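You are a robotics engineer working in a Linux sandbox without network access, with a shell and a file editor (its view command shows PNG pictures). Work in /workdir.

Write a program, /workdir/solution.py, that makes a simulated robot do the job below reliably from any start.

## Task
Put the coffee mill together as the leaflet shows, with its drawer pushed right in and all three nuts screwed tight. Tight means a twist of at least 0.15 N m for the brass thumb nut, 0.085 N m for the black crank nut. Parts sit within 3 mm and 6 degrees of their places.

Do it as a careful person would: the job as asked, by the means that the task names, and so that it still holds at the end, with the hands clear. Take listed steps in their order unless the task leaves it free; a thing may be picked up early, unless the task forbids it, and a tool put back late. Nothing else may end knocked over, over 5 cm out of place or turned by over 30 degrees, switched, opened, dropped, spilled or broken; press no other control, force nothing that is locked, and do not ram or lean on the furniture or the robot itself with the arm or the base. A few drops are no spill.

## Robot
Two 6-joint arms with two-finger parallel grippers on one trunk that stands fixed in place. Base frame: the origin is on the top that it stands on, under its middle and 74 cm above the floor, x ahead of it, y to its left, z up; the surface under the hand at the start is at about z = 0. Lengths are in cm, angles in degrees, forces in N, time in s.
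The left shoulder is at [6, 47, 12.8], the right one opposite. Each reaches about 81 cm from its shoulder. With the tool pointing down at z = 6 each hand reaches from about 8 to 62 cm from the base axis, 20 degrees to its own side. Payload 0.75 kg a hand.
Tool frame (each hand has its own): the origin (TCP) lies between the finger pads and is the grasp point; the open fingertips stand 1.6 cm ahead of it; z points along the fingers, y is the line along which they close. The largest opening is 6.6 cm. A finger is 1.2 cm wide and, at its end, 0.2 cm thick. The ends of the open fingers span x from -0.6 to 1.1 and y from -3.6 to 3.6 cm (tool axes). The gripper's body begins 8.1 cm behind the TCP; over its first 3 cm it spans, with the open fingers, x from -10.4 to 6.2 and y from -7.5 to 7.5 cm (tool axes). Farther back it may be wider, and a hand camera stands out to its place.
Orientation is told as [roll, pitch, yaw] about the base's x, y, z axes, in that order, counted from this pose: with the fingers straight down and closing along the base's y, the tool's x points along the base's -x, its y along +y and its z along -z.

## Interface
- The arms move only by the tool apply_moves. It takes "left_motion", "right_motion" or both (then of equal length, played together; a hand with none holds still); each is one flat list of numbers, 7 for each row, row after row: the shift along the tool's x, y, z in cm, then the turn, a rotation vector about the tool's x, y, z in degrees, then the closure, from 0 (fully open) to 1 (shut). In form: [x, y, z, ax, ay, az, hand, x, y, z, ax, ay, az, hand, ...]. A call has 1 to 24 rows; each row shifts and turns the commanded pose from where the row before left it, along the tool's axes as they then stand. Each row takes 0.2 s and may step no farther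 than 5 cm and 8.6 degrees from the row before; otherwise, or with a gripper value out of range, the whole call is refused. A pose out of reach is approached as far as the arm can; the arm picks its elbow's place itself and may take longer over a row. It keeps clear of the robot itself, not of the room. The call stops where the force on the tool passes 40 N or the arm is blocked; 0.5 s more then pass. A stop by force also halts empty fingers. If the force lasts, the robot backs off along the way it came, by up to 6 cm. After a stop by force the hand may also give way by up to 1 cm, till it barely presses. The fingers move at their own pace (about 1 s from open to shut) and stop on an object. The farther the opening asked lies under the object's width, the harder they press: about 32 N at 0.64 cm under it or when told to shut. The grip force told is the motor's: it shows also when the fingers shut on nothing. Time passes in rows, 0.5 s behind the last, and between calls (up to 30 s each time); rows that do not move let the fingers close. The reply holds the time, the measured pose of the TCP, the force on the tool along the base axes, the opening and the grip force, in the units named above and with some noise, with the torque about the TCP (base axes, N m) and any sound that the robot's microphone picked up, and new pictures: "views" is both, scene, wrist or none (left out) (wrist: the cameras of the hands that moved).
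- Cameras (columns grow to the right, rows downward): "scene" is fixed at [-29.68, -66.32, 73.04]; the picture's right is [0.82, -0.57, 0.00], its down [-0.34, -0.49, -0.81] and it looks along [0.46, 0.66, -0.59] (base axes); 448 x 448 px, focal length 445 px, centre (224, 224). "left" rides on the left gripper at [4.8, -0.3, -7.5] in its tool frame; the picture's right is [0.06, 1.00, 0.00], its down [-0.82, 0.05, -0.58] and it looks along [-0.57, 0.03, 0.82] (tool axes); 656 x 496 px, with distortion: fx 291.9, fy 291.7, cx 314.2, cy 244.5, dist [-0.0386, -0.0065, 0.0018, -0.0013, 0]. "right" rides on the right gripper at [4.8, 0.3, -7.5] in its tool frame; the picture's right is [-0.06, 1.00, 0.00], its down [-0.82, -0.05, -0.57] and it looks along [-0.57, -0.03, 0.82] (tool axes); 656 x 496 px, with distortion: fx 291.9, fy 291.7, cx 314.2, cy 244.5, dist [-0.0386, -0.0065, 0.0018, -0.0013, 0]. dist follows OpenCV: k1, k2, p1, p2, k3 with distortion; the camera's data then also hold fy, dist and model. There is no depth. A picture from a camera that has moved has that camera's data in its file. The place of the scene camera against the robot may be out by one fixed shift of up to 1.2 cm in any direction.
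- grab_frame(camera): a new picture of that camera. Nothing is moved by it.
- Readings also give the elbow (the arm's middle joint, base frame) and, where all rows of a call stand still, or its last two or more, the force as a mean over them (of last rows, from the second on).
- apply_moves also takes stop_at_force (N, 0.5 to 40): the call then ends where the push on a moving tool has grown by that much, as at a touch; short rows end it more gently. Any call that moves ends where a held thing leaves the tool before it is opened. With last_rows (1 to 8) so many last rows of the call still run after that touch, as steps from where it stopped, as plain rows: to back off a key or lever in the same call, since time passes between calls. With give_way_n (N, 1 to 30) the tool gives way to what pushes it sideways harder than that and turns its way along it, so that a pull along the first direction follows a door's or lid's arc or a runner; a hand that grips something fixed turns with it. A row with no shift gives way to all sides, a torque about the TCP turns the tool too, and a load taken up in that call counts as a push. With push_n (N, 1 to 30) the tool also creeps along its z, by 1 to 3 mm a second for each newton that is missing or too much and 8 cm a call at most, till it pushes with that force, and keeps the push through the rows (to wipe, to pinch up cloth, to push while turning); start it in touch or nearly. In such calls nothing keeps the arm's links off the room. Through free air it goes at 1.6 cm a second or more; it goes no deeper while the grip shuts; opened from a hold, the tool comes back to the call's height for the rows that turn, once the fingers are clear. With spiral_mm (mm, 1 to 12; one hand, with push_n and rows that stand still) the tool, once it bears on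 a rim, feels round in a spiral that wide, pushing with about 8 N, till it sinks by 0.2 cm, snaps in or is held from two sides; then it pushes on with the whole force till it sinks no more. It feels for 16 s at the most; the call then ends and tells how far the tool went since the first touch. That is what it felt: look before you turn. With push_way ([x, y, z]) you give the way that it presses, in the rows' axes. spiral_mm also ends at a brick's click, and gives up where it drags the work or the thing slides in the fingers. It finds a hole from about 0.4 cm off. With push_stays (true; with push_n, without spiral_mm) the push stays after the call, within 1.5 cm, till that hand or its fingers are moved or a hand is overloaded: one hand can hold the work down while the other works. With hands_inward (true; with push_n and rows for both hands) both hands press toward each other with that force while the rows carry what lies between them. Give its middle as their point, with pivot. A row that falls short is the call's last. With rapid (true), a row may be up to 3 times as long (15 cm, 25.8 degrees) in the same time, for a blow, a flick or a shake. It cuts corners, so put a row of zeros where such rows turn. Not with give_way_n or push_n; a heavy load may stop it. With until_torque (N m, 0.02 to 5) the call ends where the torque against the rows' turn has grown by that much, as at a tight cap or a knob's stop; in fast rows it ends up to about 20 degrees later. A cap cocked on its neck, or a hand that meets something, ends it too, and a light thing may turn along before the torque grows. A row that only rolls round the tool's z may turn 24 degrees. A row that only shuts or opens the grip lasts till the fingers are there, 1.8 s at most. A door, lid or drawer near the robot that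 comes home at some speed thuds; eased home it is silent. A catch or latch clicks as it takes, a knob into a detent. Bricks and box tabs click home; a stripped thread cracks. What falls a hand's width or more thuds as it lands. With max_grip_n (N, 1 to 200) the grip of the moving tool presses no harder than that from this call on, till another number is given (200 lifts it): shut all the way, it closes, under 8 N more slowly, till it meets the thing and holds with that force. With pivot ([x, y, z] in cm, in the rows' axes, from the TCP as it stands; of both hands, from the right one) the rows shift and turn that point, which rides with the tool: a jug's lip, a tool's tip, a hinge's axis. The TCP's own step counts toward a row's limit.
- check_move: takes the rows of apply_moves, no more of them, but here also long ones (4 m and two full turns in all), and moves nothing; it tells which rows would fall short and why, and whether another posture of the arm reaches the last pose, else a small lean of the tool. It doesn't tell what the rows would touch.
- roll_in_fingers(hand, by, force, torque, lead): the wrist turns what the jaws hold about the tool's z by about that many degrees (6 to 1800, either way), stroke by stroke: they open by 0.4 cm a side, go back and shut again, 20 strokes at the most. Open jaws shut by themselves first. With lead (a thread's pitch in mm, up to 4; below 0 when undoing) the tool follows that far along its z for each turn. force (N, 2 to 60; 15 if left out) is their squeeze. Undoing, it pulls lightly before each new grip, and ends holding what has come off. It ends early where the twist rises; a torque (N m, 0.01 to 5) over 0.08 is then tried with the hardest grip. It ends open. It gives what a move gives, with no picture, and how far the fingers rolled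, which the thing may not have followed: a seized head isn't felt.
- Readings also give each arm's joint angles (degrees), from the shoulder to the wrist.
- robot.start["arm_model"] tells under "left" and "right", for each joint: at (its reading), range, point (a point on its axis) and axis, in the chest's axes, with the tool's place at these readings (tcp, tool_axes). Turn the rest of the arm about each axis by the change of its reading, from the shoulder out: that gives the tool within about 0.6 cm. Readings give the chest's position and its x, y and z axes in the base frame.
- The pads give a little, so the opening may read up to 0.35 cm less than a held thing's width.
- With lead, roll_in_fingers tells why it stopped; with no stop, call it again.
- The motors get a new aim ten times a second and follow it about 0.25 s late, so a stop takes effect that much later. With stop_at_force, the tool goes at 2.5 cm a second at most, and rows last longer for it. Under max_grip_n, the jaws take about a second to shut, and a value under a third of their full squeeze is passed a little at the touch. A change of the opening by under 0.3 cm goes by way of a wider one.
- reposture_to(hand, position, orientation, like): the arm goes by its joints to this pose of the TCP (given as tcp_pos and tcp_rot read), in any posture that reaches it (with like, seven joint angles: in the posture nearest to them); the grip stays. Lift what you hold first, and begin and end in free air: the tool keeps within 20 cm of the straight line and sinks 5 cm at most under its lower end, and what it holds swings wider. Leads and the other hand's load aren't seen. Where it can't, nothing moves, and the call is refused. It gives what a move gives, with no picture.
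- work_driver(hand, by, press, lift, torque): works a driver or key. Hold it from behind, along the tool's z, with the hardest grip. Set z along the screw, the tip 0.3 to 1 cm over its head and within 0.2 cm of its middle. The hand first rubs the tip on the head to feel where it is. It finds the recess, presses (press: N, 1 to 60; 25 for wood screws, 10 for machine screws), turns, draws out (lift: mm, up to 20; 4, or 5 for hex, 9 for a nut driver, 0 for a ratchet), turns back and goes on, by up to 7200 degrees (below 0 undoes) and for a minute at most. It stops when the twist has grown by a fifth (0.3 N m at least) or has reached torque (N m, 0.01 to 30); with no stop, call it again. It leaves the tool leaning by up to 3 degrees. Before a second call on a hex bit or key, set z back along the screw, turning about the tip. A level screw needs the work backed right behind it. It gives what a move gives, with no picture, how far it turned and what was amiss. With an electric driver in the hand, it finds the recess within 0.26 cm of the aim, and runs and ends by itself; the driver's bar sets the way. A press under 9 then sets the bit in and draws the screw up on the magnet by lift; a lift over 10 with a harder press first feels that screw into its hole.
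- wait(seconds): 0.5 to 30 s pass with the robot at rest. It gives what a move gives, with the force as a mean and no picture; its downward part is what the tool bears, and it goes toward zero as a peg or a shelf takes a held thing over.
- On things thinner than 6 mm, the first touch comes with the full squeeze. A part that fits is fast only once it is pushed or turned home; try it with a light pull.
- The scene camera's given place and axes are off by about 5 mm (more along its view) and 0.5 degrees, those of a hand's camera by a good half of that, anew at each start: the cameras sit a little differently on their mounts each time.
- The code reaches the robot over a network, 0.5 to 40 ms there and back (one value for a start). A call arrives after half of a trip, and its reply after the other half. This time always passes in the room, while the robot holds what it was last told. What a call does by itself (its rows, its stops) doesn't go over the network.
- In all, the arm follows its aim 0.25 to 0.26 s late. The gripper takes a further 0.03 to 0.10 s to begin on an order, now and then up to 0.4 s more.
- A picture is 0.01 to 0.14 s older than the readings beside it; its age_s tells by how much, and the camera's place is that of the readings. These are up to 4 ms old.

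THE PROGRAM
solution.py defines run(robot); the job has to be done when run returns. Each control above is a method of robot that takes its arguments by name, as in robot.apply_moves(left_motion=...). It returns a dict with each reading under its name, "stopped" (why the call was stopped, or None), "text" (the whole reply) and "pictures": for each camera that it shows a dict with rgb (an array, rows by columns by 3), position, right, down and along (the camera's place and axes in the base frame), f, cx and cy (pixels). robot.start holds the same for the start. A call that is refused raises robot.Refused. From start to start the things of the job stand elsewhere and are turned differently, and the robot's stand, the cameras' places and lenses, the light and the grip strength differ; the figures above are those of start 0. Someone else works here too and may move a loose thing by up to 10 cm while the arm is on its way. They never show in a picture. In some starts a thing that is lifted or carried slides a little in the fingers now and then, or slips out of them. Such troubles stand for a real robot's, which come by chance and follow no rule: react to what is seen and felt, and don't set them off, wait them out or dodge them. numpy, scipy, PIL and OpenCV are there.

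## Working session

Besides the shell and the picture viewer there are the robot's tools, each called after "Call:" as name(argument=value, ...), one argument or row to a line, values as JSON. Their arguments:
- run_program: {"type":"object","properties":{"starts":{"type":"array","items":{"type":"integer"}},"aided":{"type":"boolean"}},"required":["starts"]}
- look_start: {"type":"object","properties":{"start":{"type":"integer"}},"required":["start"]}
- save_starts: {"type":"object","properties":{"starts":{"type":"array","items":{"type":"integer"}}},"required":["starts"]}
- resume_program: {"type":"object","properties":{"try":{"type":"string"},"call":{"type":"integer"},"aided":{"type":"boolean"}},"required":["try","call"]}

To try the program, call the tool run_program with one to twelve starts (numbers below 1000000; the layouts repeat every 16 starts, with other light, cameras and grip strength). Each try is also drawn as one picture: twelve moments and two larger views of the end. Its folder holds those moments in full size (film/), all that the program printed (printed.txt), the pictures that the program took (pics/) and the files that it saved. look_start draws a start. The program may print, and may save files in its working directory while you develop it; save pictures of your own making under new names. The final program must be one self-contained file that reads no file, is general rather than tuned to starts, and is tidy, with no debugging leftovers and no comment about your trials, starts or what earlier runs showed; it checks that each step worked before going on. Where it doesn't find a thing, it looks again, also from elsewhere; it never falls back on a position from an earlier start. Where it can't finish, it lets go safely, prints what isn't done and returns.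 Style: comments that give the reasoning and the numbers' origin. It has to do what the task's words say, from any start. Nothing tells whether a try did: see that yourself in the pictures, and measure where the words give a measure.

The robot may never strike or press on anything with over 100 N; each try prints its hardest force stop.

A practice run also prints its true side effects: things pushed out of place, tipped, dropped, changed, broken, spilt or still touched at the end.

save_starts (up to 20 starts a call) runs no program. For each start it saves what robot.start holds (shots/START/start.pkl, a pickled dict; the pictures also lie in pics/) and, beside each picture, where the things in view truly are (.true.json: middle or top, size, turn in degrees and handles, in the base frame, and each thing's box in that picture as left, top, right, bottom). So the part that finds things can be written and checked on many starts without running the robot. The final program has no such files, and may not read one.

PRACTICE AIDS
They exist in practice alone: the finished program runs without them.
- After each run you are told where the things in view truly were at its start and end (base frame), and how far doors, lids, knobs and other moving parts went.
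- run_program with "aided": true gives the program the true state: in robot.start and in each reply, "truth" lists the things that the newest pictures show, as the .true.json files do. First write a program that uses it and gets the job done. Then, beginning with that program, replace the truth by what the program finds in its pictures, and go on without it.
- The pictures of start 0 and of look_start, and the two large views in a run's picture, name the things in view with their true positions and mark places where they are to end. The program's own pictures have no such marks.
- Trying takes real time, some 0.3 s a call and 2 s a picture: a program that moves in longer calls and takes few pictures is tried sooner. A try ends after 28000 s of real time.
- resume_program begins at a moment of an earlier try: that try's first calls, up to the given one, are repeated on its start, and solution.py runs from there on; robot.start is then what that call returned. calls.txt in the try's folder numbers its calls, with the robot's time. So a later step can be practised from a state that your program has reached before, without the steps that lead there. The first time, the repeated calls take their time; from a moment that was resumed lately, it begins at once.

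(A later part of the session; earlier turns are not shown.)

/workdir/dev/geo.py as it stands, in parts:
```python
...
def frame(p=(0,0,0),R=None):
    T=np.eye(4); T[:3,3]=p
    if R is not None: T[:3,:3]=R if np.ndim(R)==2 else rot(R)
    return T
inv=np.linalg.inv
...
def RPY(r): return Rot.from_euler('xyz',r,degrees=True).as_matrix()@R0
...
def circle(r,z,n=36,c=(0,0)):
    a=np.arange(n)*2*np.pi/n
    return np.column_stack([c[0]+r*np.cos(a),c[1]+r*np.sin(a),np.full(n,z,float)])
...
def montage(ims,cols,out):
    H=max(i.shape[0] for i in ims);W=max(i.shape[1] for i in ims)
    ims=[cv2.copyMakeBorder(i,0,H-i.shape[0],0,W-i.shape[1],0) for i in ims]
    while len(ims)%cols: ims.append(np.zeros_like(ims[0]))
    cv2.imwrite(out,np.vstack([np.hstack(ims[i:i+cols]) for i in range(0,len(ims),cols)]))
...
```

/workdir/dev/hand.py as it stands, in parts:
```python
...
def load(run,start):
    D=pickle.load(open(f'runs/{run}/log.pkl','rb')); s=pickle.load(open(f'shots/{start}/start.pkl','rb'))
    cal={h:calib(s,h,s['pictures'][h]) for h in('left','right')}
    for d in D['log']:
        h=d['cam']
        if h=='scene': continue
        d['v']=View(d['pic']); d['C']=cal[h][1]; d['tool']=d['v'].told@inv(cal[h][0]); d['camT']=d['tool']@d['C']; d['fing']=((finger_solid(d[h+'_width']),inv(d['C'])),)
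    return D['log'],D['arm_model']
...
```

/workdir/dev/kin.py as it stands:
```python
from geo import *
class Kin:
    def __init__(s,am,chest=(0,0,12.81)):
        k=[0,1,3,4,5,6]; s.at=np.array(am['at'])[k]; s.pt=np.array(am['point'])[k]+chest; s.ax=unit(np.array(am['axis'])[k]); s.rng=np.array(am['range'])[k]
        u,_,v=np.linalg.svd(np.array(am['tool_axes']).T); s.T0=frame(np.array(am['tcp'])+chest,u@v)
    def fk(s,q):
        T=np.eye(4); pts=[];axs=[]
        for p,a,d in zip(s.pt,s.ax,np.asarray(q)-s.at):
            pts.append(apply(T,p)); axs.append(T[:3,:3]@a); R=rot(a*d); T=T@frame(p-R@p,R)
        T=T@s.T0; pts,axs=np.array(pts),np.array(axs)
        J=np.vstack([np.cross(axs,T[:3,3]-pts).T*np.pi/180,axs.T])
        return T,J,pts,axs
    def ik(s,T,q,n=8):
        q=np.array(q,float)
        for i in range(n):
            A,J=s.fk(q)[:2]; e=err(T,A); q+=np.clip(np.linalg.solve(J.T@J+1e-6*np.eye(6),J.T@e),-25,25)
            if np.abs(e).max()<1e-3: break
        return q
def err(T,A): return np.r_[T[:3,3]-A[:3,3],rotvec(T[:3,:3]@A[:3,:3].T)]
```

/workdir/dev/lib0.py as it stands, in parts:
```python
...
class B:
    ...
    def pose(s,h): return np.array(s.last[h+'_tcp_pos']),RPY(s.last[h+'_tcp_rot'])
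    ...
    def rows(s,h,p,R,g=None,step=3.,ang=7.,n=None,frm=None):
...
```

View /workdir/tmp/m.png

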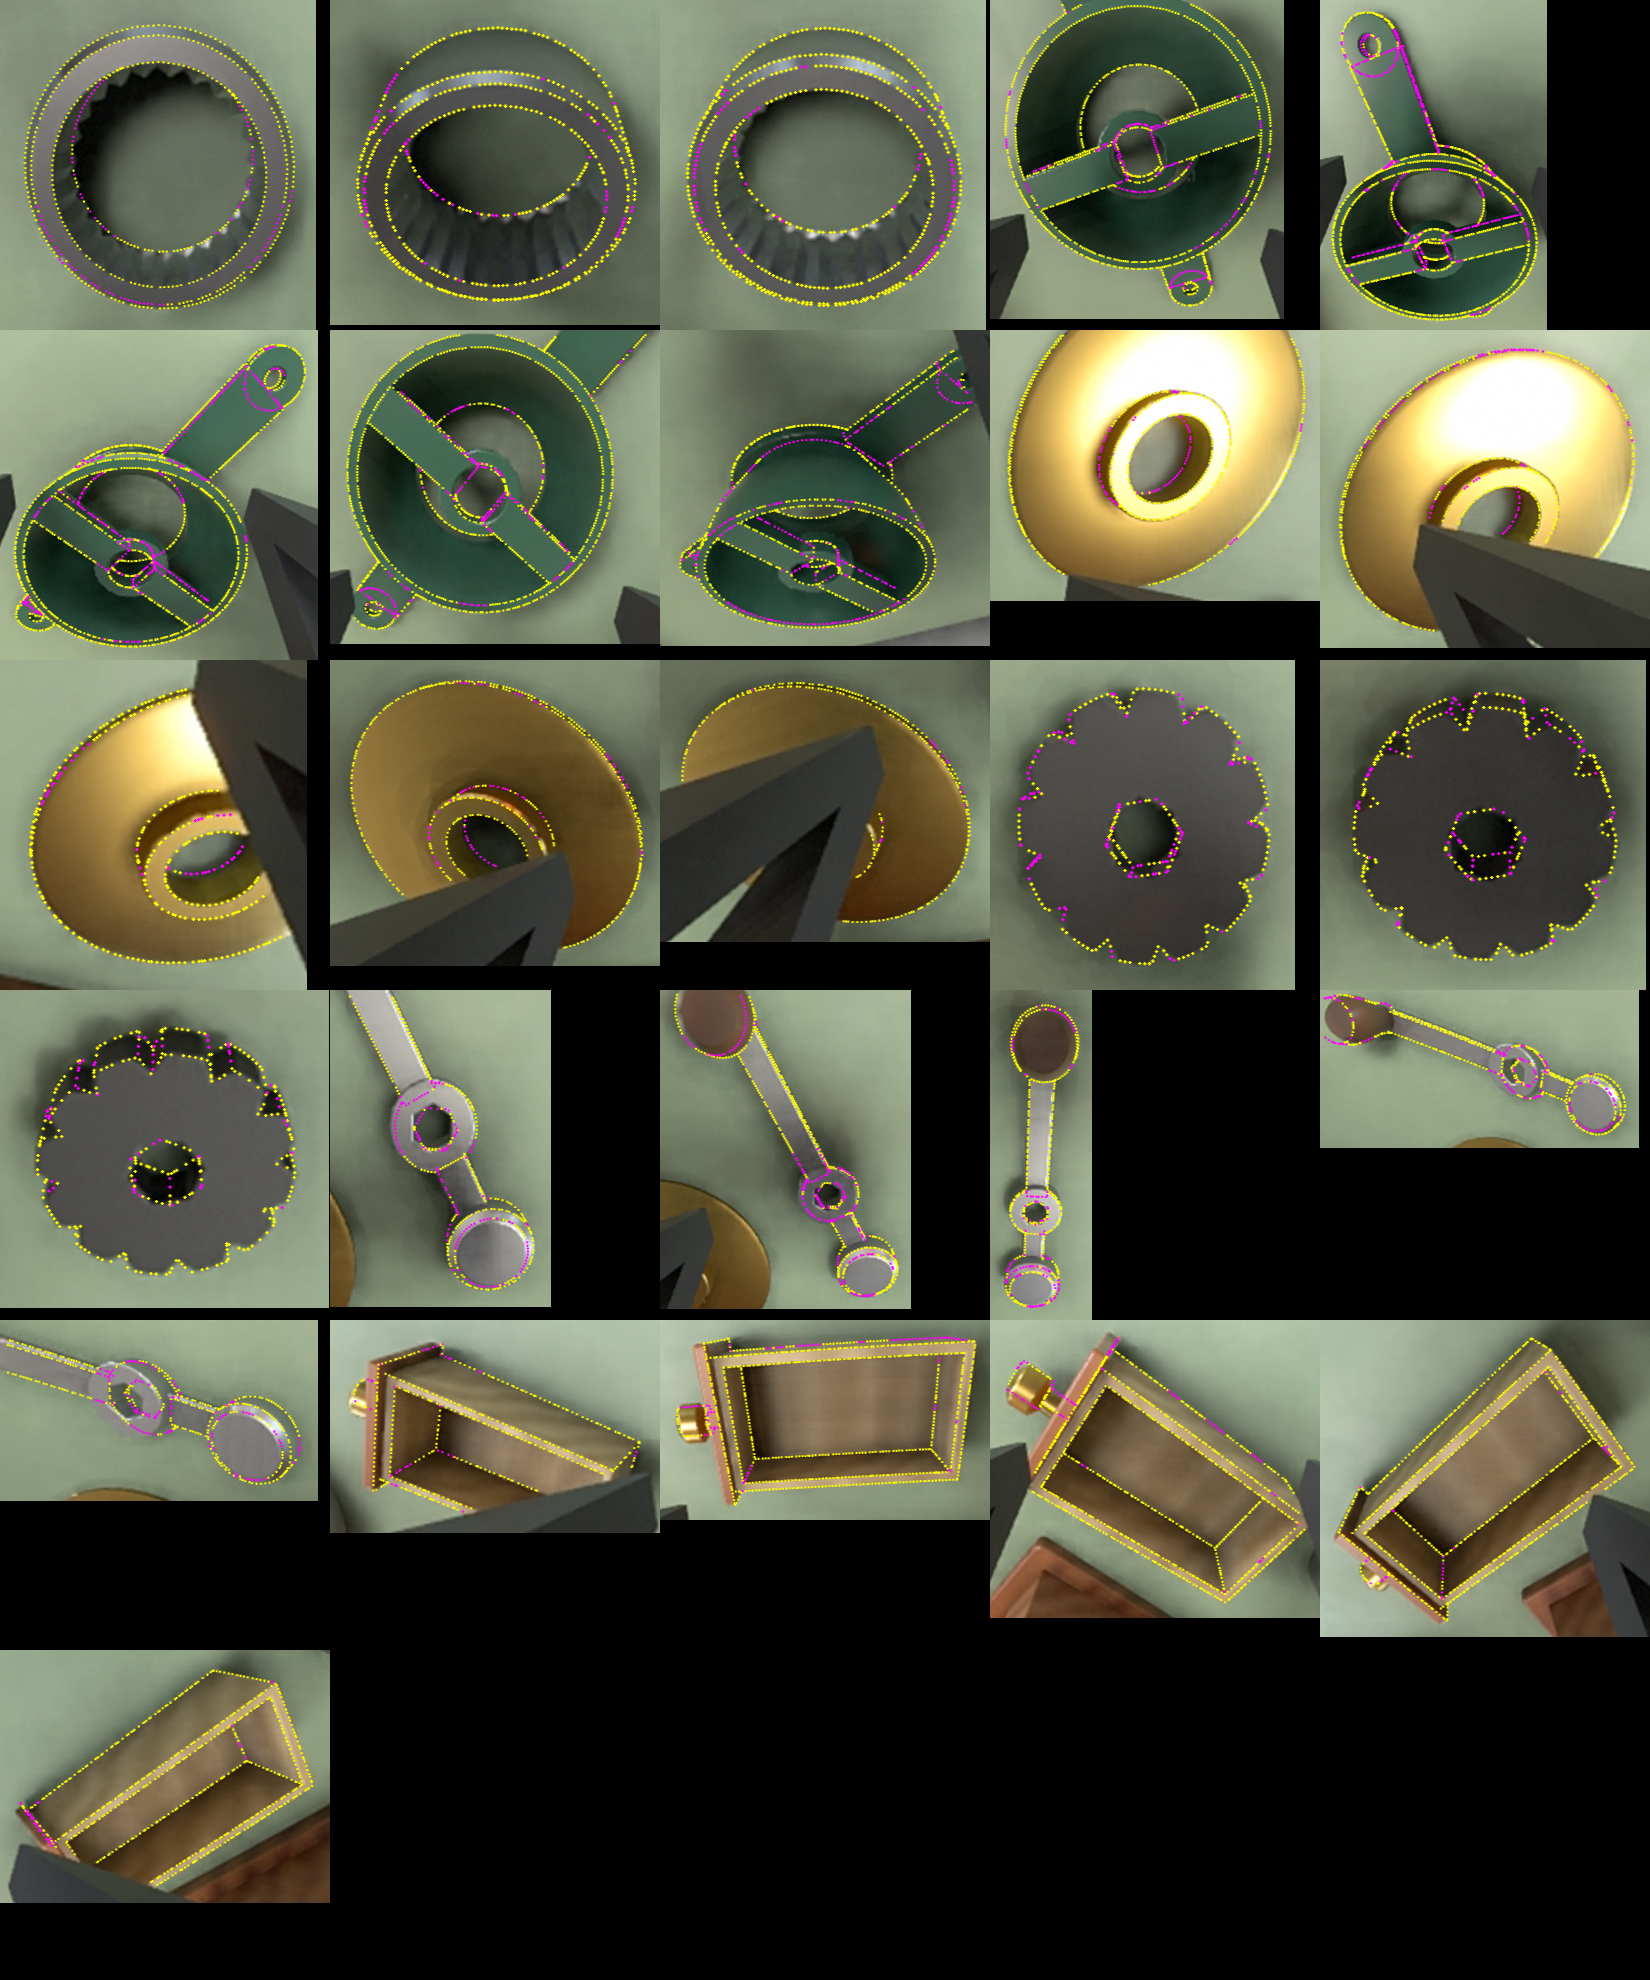

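```bash
cd /workdir; cat > dev/e4.py <<'EOF'
def run(robot):
    b=B(robot); rng=np.random.default_rng(1); out=[]
    for h,pl in(('left',[((18.5,2,22),-75),((20,20,8),-40)]),('right',[((18.5,-2,22),75),((14,-22,8),60)])):
        p,R=b.pose(h); cmd=[p,R]
        def play(rows,tag):
            for r in rows:
                cmd[0]=cmd[0]+cmd[1]@np.array(r[:3]); cmd[1]=cmd[1]@Rot.from_rotvec(r[3:6],degrees=True).as_matrix()
            o=b.play(h,rows); out.append((h,tag,cmd[0].copy(),cmd[1].copy(),{k:v for k,v in o.items() if k not in('pictures','text')}))
        for c,yaw in pl:
            play(b.rows(h,(c[0],c[1],26),(0,0,yaw),frm=cmd),'far'); play(b.rows(h,c,(0,0,yaw),frm=cmd),'far')
            for i in range(45):
                s=[.15,.3,1][i//15]
                play(b.rows(h,c+rng.normal(size=3)*s,np.array([0,0,yaw])+rng.normal(size=3)*s*2,frm=cmd)+[[0.]*7]*2,'near')
        play(b.rows(h,(20,30*(1 if h=='left' else -1),20),(0,0,0),frm=cmd),'far')
    print(b.last['text'][:60])
    pickle.dump((out,robot.start['arm_model']),open('log.pkl','wb'))
EOF
cat dev/lib0.py dev/e4.py > solution.py
```

```text
(no output)
```

Call:
run_program(
  starts=[2,0],
)

```text
start 2: the program ran to its end; ended at 226 s after 190 calls; force stops 0; side effects: none; picture: runs/006_start2/film.png
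truly, at the start (base frame, cm): small grounds drawer middle [12.5, 11.9, 2.4], turned -85.0 degrees; steel burr spindle middle [4.1, 23.8, 6.6], turned -113.0 degrees; grey ring burr middle [25.4, 14.4, 1.1], turned -57.0 degrees; green iron hopper middle [38.1, 8.9, 2.0], turned -70.0 degrees; white bearing bush middle [2.5, -23.0, 1.0], turned -126.0 degrees; brass hopper cover middle [23.8, -19.0, 0.6], turned -105.0 degrees; black notched collar middle [23.4, -31.6, 0.5], turned -65.0 degrees; balanced steel crank middle [9.7, -19.9, 1.6], turned -76.0 degrees; brass thumb nut middle [6.6, -5.8, 1.3], turned -68.0 degrees; black crank nut middle [4.9, -29.9, 1.0], turned -62.0 degrees; leaflet middle [41.1, -27.5, 13.3], turned -91.0 degrees; cherry mill case middle [18.5, -3.0, 5.9], turned -90.0 degrees
truly, at the end (base frame, cm): small grounds drawer middle [12.5, 11.9, 2.4], turned -85.0 degrees; steel burr spindle middle [4.1, 23.8, 6.6], turned -113.0 degrees; grey ring burr middle [25.4, 14.4, 1.1], turned -57.0 degrees; green iron hopper middle [38.1, 8.9, 2.0], turned -70.0 degrees; white bearing bush middle [2.5, -23.0, 1.0], turned -126.0 degrees; brass hopper cover middle [23.8, -19.0, 0.6], turned -105.0 degrees; black notched collar middle [23.4, -31.6, 0.5], turned -65.0 degrees; balanced steel crank middle [9.7, -19.9, 1.6], turned -76.0 degrees; brass thumb nut middle [6.6, -5.8, 1.3], turned -68.0 degrees; black crank nut middle [4.9, -29.9, 1.0], turned -62.0 degrees; leaflet middle [41.1, -27.5, 13.3], turned -91.0 degrees; beech spindle block middle [4.1, 23.8, 0.9], turned -113.0 degrees; cherry mill case middle [18.5, -3.0, 5.9], turned -90.0 degrees
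t: 226.1
left_tcp_pos: [20.05, 30.2, 19.92]
left_tcp_rot: [0

start 0: the program ran to its end; ended at 228 s after 190 calls; force stops 0; side effects: none; picture: runs/006_start0/film.png
truly, at the start (base frame, cm): small grounds drawer middle [9.1, 15.6, 2.4], turned -88.0 degrees; steel burr spindle middle [1.5, 29.5, 6.6], turned -79.0 degrees; grey ring burr middle [12.3, 27.6, 1.1], turned -86.0 degrees; green iron hopper middle [27.8, 21.8, 2.0], turned -92.0 degrees; white bearing bush middle [14.3, -25.2, 1.0], turned -126.0 degrees; brass hopper cover middle [23.4, -15.8, 0.6], turned -102.0 degrees; black notched collar middle [18.8, -30.9, 0.5], turned -74.0 degrees; balanced steel crank middle [13.9, -15.5, 1.6], turned -98.0 degrees; brass thumb nut middle [8.4, -8.2, 1.3], turned -90.0 degrees; brass thumb nut middle [-2.2, -17.1, 1.3], turned -64.0 degrees; black crank nut middle [2.6, -12.1, 1.0], turned -107.0 degrees; leaflet middle [41.2, -26.6, 13.3], turned -93.0 degrees
truly, at the end (base frame, cm): small grounds drawer middle [9.1, 15.6, 2.4], turned -88.0 degrees; steel burr spindle middle [1.5, 29.5, 6.6], turned -79.0 degrees; grey ring burr middle [12.3, 27.6, 1.1], turned -86.0 degrees; green iron hopper middle [27.8, 21.8, 2.0], turned -92.0 degrees; white bearing bush middle [14.3, -25.2, 1.0], turned -126.0 degrees; brass hopper cover middle [23.4, -15.8, 0.6], turned -102.0 degrees; black notched collar middle [18.8, -30.9, 0.5], turned -74.0 degrees; balanced steel crank middle [13.9, -15.5, 1.6], turned -98.0 degrees; brass thumb nut middle [8.4, -8.2, 1.3], turned -90.0 degrees; brass thumb nut middle [-2.2, -17.1, 1.3], turned -64.0 degrees; black crank nut middle [2.6, -12.1, 1.0], turned -107.0 degrees; leaflet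 middle [41.2, -26.6, 13.3], turned -93.0 degrees; beech spindle block middle [1.5, 29.5, 0.9], turned -79.0 degrees; cherry mill case middle [18.5, 2.0, 5.9], turned -90.0 degrees
t: 228.5
left_tcp_pos: [19.99, 30.13, 19.89]
left_tcp_rot: [
```

```bash
cd /workdir; cat > dev/t9.py <<'EOF'
import sys; sys.path.insert(0,'dev')
from kin import *
import pickle
from PIL import Image
ims=[]
for run in('006_start2','006_start0'):
  out,am=pickle.load(open(f'runs/{run}/log.pkl','rb'))
  for h in('left','right'):
    K=Kin(am[h]); D=[o for o in out if o[0]==h and o[1]=='near']
    for part in(D[:45],D[45:]):
        E=[];TAU=[];DQ=[];qp=None
        for _,_,p,R,o in part:
            q=K.ik(frame(o[h+'_tcp_pos'],RPY(o[h+'_tcp_rot'])),np.array(o[h+'_joint angles'])[[0,1,3,4,5,6]]); qc=K.ik(frame(p,R),q); J=K.fk(q)[1]
            E.append(qc-q); TAU.append(-J.T@np.r_[np.array(o[h+'_wrist_force'])/100*180/np.pi,o[h+'_ft_torque']]); DQ.append(q-qp if qp is not None else q*0); qp=q
        E,TAU,DQ=map(np.array,(E,TAU,DQ))
        print(run,h,qp)
        k=np.array([np.polyfit(TAU[:,j],E[:,j],1) for j in range(6)])
        print('  deg/Nm',k[:,0].round(3).tolist(),'bias',k[:,1],'res',(E-TAU*k[:,0]-k[:,1]).std(0))
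        print('  lead +',np.array([np.median(E[DQ[:,j]>.3,j]) for j in range(6)]),'-',np.array([np.median(E[DQ[:,j]<-.3,j]) for j in range(6)]),'tau',np.array([np.median(np.abs(TAU[np.abs(DQ[:,j])>.3,j])) for j in range(6)]))
        if h=='left' and len(ims)<12:
          for j in range(6):
            im=np.full((220,260,3),255,np.uint8); cv2.line(im,(130,0),(130,220),(200,200,200)); cv2.line(im,(0,110),(260,110),(200,200,200))
            for a,b in zip(DQ[:,j],E[:,j]): cv2.circle(im,(int(130+a*50),int(110-b*150)),2,(0,0,0),-1)
            ims.append(im)
montage(ims,6,'tmp/m.png')
EOF
python3 dev/t9.py
```

```text
006_start2 left [ 75.01  27.96  52.72  -1.01 102.03  -2.04]
  deg/Nm [0.121, -0.302, 0.114, 0.398, -0.067, 1.244] bias [-0.15 -1.15 -0.24  0.72 -0.02 -0.07] res [0.16 0.45 0.41 0.18 0.3  0.18]
  lead + [-0.1  -0.26  0.14  0.92  0.23  0.02] - [-0.28 -1.81 -0.6   0.63 -0.23 -0.21] tau [0.2  1.27 3.85 0.08 2.71 0.02]
006_start2 left [ 64.51   1.1  117.64  -3.09  65.52  27.66]
  deg/Nm [0.38, -0.019, 0.154, 0.005, -0.016, -1.381] bias [-0.01 -0.42 -0.    0.8  -0.15 -0.45] res [0.15 0.37 0.24 0.16 0.33 0.23]
  lead + [ 0.16  0.04  0.36  0.86  0.09 -0.38] - [-0.11 -0.89 -0.39  0.7  -0.49 -0.56] tau [0.11 0.48 2.87 0.08 1.19 0.03]
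006_start2 right [74.52 24.57 57.18 -2.5  99.23 -3.93]
  deg/Nm [0.319, -0.392, 0.104, 0.459, -0.063, 3.506] bias [-0.24 -0.94  0.06  0.64 -0.12 -0.12] res [0.15 0.51 0.3  0.15 0.24 0.18]
  lead + [-0.05  0.1   0.36  0.75  0.14 -0.03] - [-0.28 -1.39 -0.35  0.54 -0.37 -0.29] tau [0.11 0.97 3.96 0.11 2.6  0.02]
006_start2 right [ 73.04  -6.32 129.04  -1.05  60.92  13.28]
  deg/Nm [0.446, -0.095, 0.152, 0.431, 0.007, -0.167] bias [-0.02 -0.09 -0.15  0.7   0.   -0.39] res [0.33 0.44 0.21 0.17 0.31 0.35]
  lead + [ 0.09  0.41  0.28  0.85  0.25 -0.36] - [-0.22 -0.44 -0.57  0.64 -0.32 -0.49] tau [0.18 0.48 2.62 0.11 1.16 0.04]
006_start0 left [ 74.84  27.51  53.52  -1.1  101.58  -1.92]
  deg/Nm [0.132, -0.325, 0.123, 0.454, -0.075, 2.06] bias [-0.21 -1.29 -0.25  0.99 -0.09 -0.12] res [0.14 0.46 0.31 0.16 0.26 0.17]
  lead + [-0.19 -0.12  0.22  1.14  0.18  0.02] - [-0.29 -1.74 -0.83  0.93 -0.31 -0.22] tau [0.16 1.05 4.26 0.11 2.81 0.02]
006_start0 left [ 64.4    1.37 117.58  -3.18  65.37  27.8 ]
  deg/Nm [0.611, -0.017, 0.162, 0.29, -0.023, -2.202] bias [ 0.03 -0.49 -0.02  1.12 -0.1  -0.58] res [0.15 0.39 0.18 0.18 0.27 0.28]
  lead + [ 0.24 -0.08  0.51  1.17  0.18 -0.36] - [-0.09 -1.05 -0.48  1.01 -0.41 -0.79] tau [0.19 0.63 2.91 0.09 1.16 0.04]
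006_start0 right [74.96 24.31 58.4  -3.23 98.84 -3.89]
  deg/Nm [0.165, -0.329, 0.118, 0.34, -0.037, 3.105] bias [-0.42 -0.79 -1.01  1.16  0.66 -0.23] res [0.13 0.6  0.37 0.18 0.3  0.19]
  lead + [-0.39  0.18 -0.65  1.22  0.72 -0.08] - [-0.51 -1.2  -1.38  0.92  0.48 -0.4 ] tau [0.13 0.78 4.31 0.11 2.86 0.02]
006_start0 right [ 72.51  -5.98 129.39  -1.38  60.49  12.83]
  deg/Nm [0.307, 0.136, 0.143, 0.636, 0.007, -1.965] bias [-0.05 -0.32 -0.57  1.26  0.64 -0.66] res [0.14 0.44 0.2  0.2  0.24 0.24]
  lead + [-0.   -0.04 -0.26  1.45  0.99 -0.55] - [-0.16 -0.82 -0.95  1.12  0.49 -0.82] tau [0.13 0.47 3.09 0.07 1.46 0.03]
```

View /workdir/tmp/m.png

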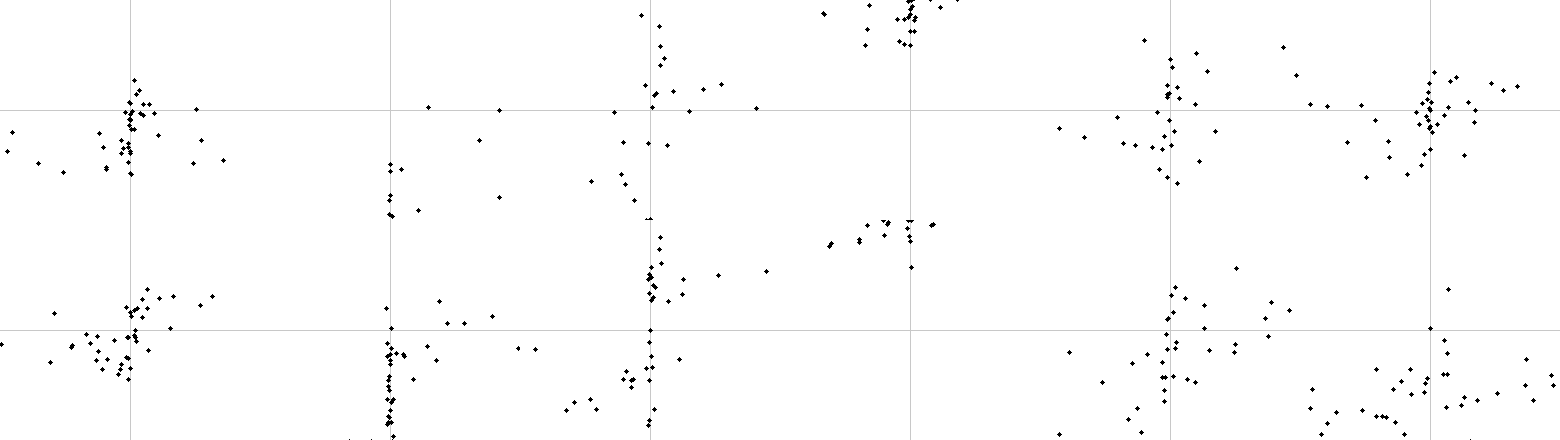

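```bash
cd /workdir; cat > dev/t9.py <<'EOF'
import sys; sys.path.insert(0,'dev')
from kin import *
import pickle
ims=[]
for run in('006_start2','006_start0'):
  out,am=pickle.load(open(f'runs/{run}/log.pkl','rb')); st=pickle.load(open(f'shots/{run[9:]}/start.pkl','rb'))
  for h in('left','right'):
    K=Kin(am[h]); D=[o for o in out if o[0]==h and o[1]=='near']
    A0=frame(st[h+'_tcp_pos'],RPY(st[h+'_tcp_rot'])); fix=frame(st[h+'_tcp_pos'],RPY([0,0,0]))@inv(A0)
    for part in(D[:45],D[45:]):
        E=[];TAU=[];DQ=[];qp=None;T3=[]
        for _,_,p,R,o in part:
            q=K.ik(frame(o[h+'_tcp_pos'],RPY(o[h+'_tcp_rot'])),np.array(o[h+'_joint angles'])[[0,1,3,4,5,6]]); qc=K.ik(fix@frame(p,R),q); J=K.fk(q)[1]
            F=np.array(o[h+'_wrist_force'])/100*180/np.pi; M=np.array(o[h+'_ft_torque'])
            E.append(qc-q); TAU.append(-np.r_[(J[:3].T@F)[:3],(J[3:].T@M)[3:]]); DQ.append(q-qp if qp is not None else q*0); qp=q
        E,TAU,DQ=map(np.array,(E,TAU,DQ))
        print(run,h,qp)
        X=np.column_stack([E,np.ones(len(E))]); M=np.linalg.lstsq(X,TAU,rcond=None)[0]
        if run[-1]=='2': print(M.T,(TAU-X@M).std(0))
        print('  lead +',np.array([np.median(E[DQ[:,j]>.3,j]) for j in range(6)]),'-',np.array([np.median(E[DQ[:,j]<-.3,j]) for j in range(6)]),'tau',np.array([np.median(np.abs(TAU[np.abs(DQ[:,j])>.3,j])) for j in range(6)]))
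        if h=='left' and len(ims)<12:
          for j in range(6):
            im=np.full((260,260,3),255,np.uint8); cv2.line(im,(130,0),(130,260),(200,200,200)); cv2.line(im,(0,130),(260,130),(200,200,200))
            for a,b in zip(DQ[:,j],E[:,j]-np.median(E[:,j])): cv2.circle(im,(int(130+a*30),int(130-b*100)),2,(0,0,0),-1)
            ims.append(im)
montage(ims,6,'tmp/m.png')
EOF
python3 dev/t9.py
```

```text
006_start2 left [ 75.01  27.96  52.72  -1.01 102.03  -2.04]
[[ 0.28  0.25  0.16 -0.4   0.28 -0.11  0.42]
 [-0.81 -0.46  2.3  -0.68  1.61 -0.11  0.49]
 [-1.56 -4.42  3.4  -0.73  4.05 -0.6  -1.43]
 [ 0.    0.01 -0.02  0.23 -0.05 -0.03 -0.03]
 [ 0.19  0.21  0.04  0.13  0.24 -0.01  0.34]
 [ 0.02  0.01  0.02 -0.05  0.01 -0.01  0.03]] [0.22 0.9  1.72 0.07 0.2  0.02]
  lead + [-0.23 -0.08  0.    0.27 -0.05  0.09] - [-0.42 -1.65 -0.76 -0.03 -0.54 -0.13] tau [0.2  1.57 4.15 0.09 0.29 0.02]
006_start2 left [ 64.51   1.1  117.64  -3.09  65.52  27.66]
[[ 0.48  0.15  0.1  -0.05  0.28  0.04  0.33]
 [-0.42  1.07  2.08 -0.23  0.34  0.17  0.57]
 [-1.09 -1.2   5.41 -0.34  2.27  0.07  2.36]
 [-0.03 -0.02  0.    0.16  0.01 -0.01 -0.02]
 [ 0.16  0.02 -0.03  0.06  0.5  -0.09  0.37]
 [-0.04 -0.02 -0.01  0.1  -0.02  0.03 -0.03]] [0.16 0.41 0.98 0.06 0.17 0.03]
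  lead + [-0.12  0.34  0.14  0.2  -0.4  -0.03] - [-0.38 -0.55 -0.63  0.02 -1.   -0.19] tau [0.13 0.58 2.94 0.07 0.28 0.03]
006_start2 right [74.52 24.57 57.18 -2.5  99.23 -3.93]
[[ 0.62  0.01  0.16  0.02  0.25 -0.03  0.24]
 [-1.06 -0.48  1.05 -0.35 -1.11 -0.36 -1.57]
 [-1.85 -3.89  1.32 -1.37 -1.24 -0.76 -3.96]
 [ 0.01  0.01  0.03  0.29  0.08 -0.02 -0.02]
 [ 0.15  0.2   0.26  0.3   0.77 -0.01  0.48]
 [-0.03  0.02  0.    0.01 -0.04  0.09 -0.  ]] [0.19 0.84 1.5  0.07 0.2  0.02]
  lead + [ 0.02 -0.05  0.33  0.36 -0.21  0.  ] - [-0.21 -1.54 -0.36  0.17 -0.72 -0.28] tau [0.09 1.16 4.27 0.09 0.31 0.02]
006_start2 right [ 73.04  -6.32 129.04  -1.05  60.92  13.28]
[[ 0.52  0.05  0.15 -0.1   0.14 -0.48  0.06]
 [-0.63  0.92  1.99  1.07  0.25  0.81  0.15]
 [-1.4  -1.8   4.02  2.08  0.49  1.58  0.91]
 [-0.02 -0.02 -0.    0.32 -0.01  0.09 -0.07]
 [ 0.3  -0.01 -0.1  -0.32  0.51 -0.31  0.28]
 [-0.01 -0.02  0.01  0.15  0.01  0.03 -0.02]] [0.16 0.41 0.9  0.07 0.19 0.04]
  lead + [ 0.01  0.52  0.23  0.42 -0.38 -0.19] - [-0.29 -0.32 -0.59  0.22 -0.94 -0.35] tau [0.16 0.39 2.81 0.1  0.31 0.04]
006_start0 left [ 74.84  27.51  53.52  -1.1  101.58  -1.92]
  lead + [-0.1  -0.13  0.61  0.39 -0.56  0.25] - [-0.19 -1.71 -0.39  0.18 -1.02  0.02] tau [0.18 1.35 4.55 0.1  0.3  0.03]
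006_start0 left [ 64.4    1.37 117.58  -3.18  65.37  27.8 ]
  lead + [ 0.2   0.29  0.6   0.4  -0.73  0.19] - [-0.12 -0.68 -0.41  0.18 -1.31 -0.23] tau [0.2  0.81 3.1  0.1  0.31 0.04]
006_start0 right [74.96 24.31 58.4  -3.23 98.84 -3.89]
  lead + [-0.18 -0.15  0.01  0.62 -0.08  0.08] - [-0.31 -1.53 -0.68  0.33 -0.33 -0.28] tau [0.11 1.02 4.49 0.08 0.23 0.02]
006_start0 right [ 72.51  -5.98 129.39  -1.38  60.49  12.83]
  lead + [ 0.04  0.25  0.03  0.8  -0.02 -0.12] - [-0.11 -0.59 -0.7   0.45 -0.55 -0.41] tau [0.1  0.43 3.14 0.08 0.21 0.03]
```

View /workdir/tmp/m.png

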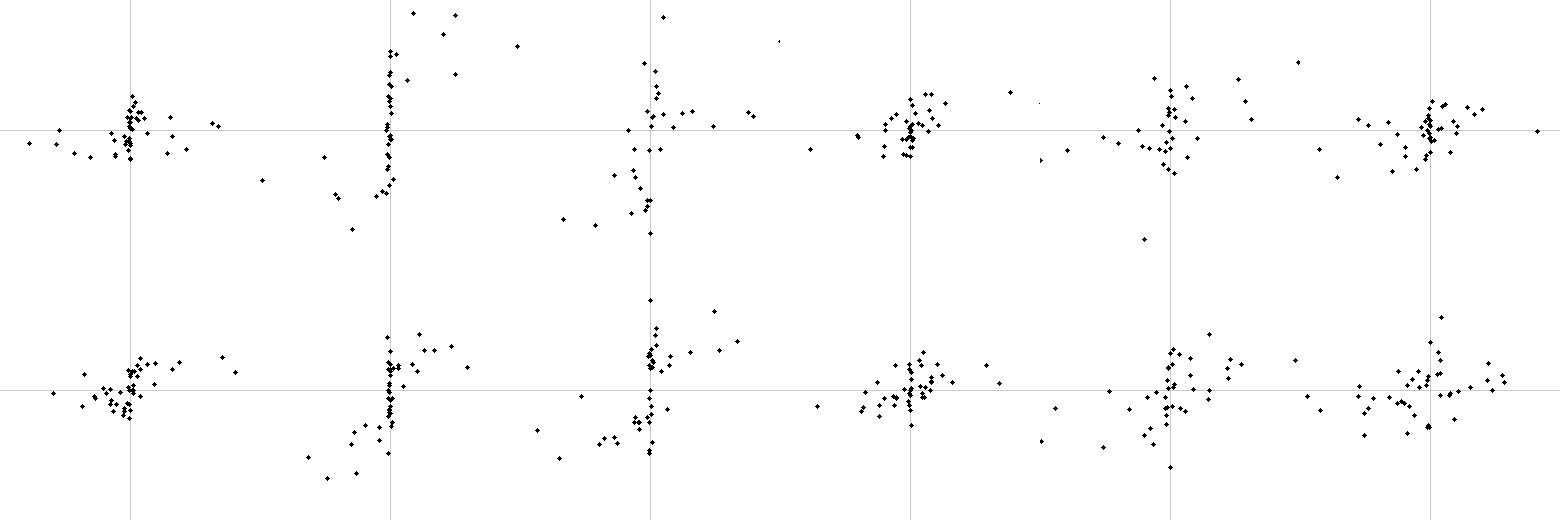

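```bash
cd /workdir; cat > dev/t10.py <<'EOF'
import sys; sys.path.insert(0,'dev')
from kin import *
import pickle
run='006_start2'; h='left'
out,am=pickle.load(open(f'runs/{run}/log.pkl','rb')); st=pickle.load(open(f'shots/{run[9:]}/start.pkl','rb'))
K=Kin(am[h]); D=[o for o in out if o[0]==h and o[1]=='near'][:45]
A0=frame(st[h+'_tcp_pos'],RPY(st[h+'_tcp_rot'])); fix=frame(st[h+'_tcp_pos'],RPY([0,0,0]))@inv(A0); qp=None
E=[];W=[];X=[]
for k,(_,_,p,R,o) in enumerate(D):
    T=frame(o[h+'_tcp_pos'],RPY(o[h+'_tcp_rot'])); q=K.ik(T,np.array(o[h+'_joint angles'])[[0,1,3,4,5,6]]); qc=K.ik(fix@frame(p,R),q); J=K.fk(q)[1]
    F=np.array(o[h+'_wrist_force']); M=np.array(o[h+'_ft_torque']); E.append(qc-q); W.append(np.r_[F,M]); X.append(err(fix@frame(p,R),T))
    if qp is not None and k<22: print('dq',q-qp,'lead',qc-q,'F',F,M)
    qp=q
E,W,X=map(np.array,(E,W,X))
A=np.column_stack([W,np.ones(len(W))]); M=np.linalg.lstsq(A,X,rcond=None)[0]; print((X-A@M).std(0),X.std(0))
print(np.linalg.svd(W[:,:3]-W[:,:3].mean(0))[1:])
EOF
python3 dev/t10.py
```

```text
dq [ 0.02 -0.01  0.02  0.   -0.51  0.02] lead [-0.2  -1.25 -0.87 -0.13  0.15  0.15] F [  5.2 -16.9   4.8] [0.25 0.16 0.02]
dq [ 0.05  0.03 -0.08  0.    0.05  0.05] lead [-0.14 -1.07 -0.88 -0.22 -0.02 -0.06] F [ 2.3 -9.1  2. ] [0.28 0.11 0.  ]
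dq [-0.01 -0.05 -0.6   0.1   0.76 -0.  ] lead [-0.23 -0.64 -1.01 -0.06 -0.05  0.27] F [-2.6  7.8 -5.2] [-0.29 -0.16  0.  ]
dq [ 0.1  -0.   -0.48  0.    0.09  0.1 ] lead [ 0.07 -0.53 -0.64 -0.02 -0.45  0.34] F [-3.9 11.8 -6.5] [-0.25 -0.12  0.01]
dq [-0.17  0.01 -0.3  -0.81 -0.02 -0.28] lead [-0.33 -0.24 -0.76  0.05 -0.19  0.08] F [-4.6 14.8 -5.3] [-0.33  0.01  0.01]
dq [-0.01  0.04 -0.09  0.61 -0.34 -0.03] lead [-0.08 -0.81  0.02  0.03 -0.56  0.02] F [ 2.1 -5.2  4.3] [ 0.34  0.   -0.02]
dq [ 0.   -0.01  0.06 -0.1  -0.05 -0.01] lead [-0.19 -0.69 -0.13  0.13 -0.14 -0.03] F [ 1.8 -4.2  2. ] [-0.11  0.04 -0.02]
dq [-0.13 -0.1   0.2   0.2   0.2  -0.11] lead [-0.38 -0.98  0.15  0.21 -0.23 -0.21] F [ 1.9 -9.6  3.4] [-0.2  -0.16  0.  ]
dq [-0.09  0.01 -0.03  0.1   0.02 -0.08] lead [-0.15 -0.74 -0.37 -0.13 -0.54  0.04] F [-2.3  6.9 -3.5] [ 0.1  -0.08 -0.01]
dq [-0.01  0.06  0.19  0.1  -0.05  0.  ] lead [-0.19 -1.08  0.41  0.1  -0.76 -0.02] F [  1.9 -10.2   5.2] [ 0.23 -0.03  0.01]
dq [ 0.01 -0.07  0.29 -0.1  -0.12 -0.  ] lead [-0.09 -0.93  0.19 -0.21 -0.48  0.11] F [ 1.9 -5.1  3.4] [-0.13  0.05 -0.02]
dq [ 0.18  0.13 -0.18 -0.21  0.15 -0.14] lead [ 0.   -1.48  0.49 -0.2  -0.8   0.14] F [ 1.2 -4.7  0. ] [-0.25  0.01 -0.01]
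dq [ 0.   -0.07  0.08  0.   -0.22  0.  ] lead [-0.16 -1.22 -0.04  0.02 -0.71  0.09] F [ 0.9 -2.2 -1.8] [ 0.17  0.01 -0.03]
dq [-0.03 -0.01  0.13  0.11 -0.02  0.28] lead [-0.38 -1.04 -0.03 -0.04 -0.37  0.06] F [  3.3 -13.3   5.4] [ 0.3   0.03 -0.03]
dq [-0.16 -0.   -0.14  0.06  0.53 -1.26] lead [-0.42 -0.44 -0.97  0.04  0.07 -0.36] F [-3.4 10.4 -6. ] [-0.26 -0.16  0.03]
dq [ 0.27 -0.09  0.46 -0.25 -0.86  1.75] lead [-0.17 -1.37  0.96 -0.05 -1.46  0.26] F [  2.7 -10.7   5.2] [ 0.25  0.13 -0.01]
dq [ 0.03 -0.11  0.34 -0.03 -0.06 -1.37] lead [-0.25 -1.62 -0.36 -0.03 -0.22  0.13] F [ 1.7 -8.  -1.9] [-0.29 -0.03  0.04]
dq [-0.53  0.04 -0.09  0.02 -0.04  0.78] lead [-0.38 -0.55 -0.94  0.08 -0.22  0.14] F [-1.6  3.9 -2.3] [0.3 0.  0. ]
dq [ 0.4  -0.06  0.46  0.01 -0.69  0.41] lead [-0.1  -1.34 -0.01 -0.13 -0.54  0.29] F [  3.5 -14.1   4.2] [ 0.3   0.04 -0.02]
dq [ 0.    1.79 -2.88 -0.45  2.27 -1.09] lead [-0.43 -0.02 -1.06  0.2   0.14  0.01] F [-3.8 14.8 -7.1] [-0.34  0.01  0.02]
dq [ 0.21 -1.82  3.46  0.75 -2.21  1.23] lead [-0.16 -1.62 -0.03  0.16 -0.44  0.28] F [  2.8 -11.6   2.5] [ 0.04 -0.02 -0.02]
[0.1  0.06 0.11 0.17 0.15 0.13] [0.11 0.14 0.33 0.42 0.23 0.14]
(array([92.78,  9.96,  3.52]), array([[ 0.24, -0.91,  0.35],
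       [ 0.02, -0.36, -0.93],
       [ 0.97,  0.23, -0.06]]))
```

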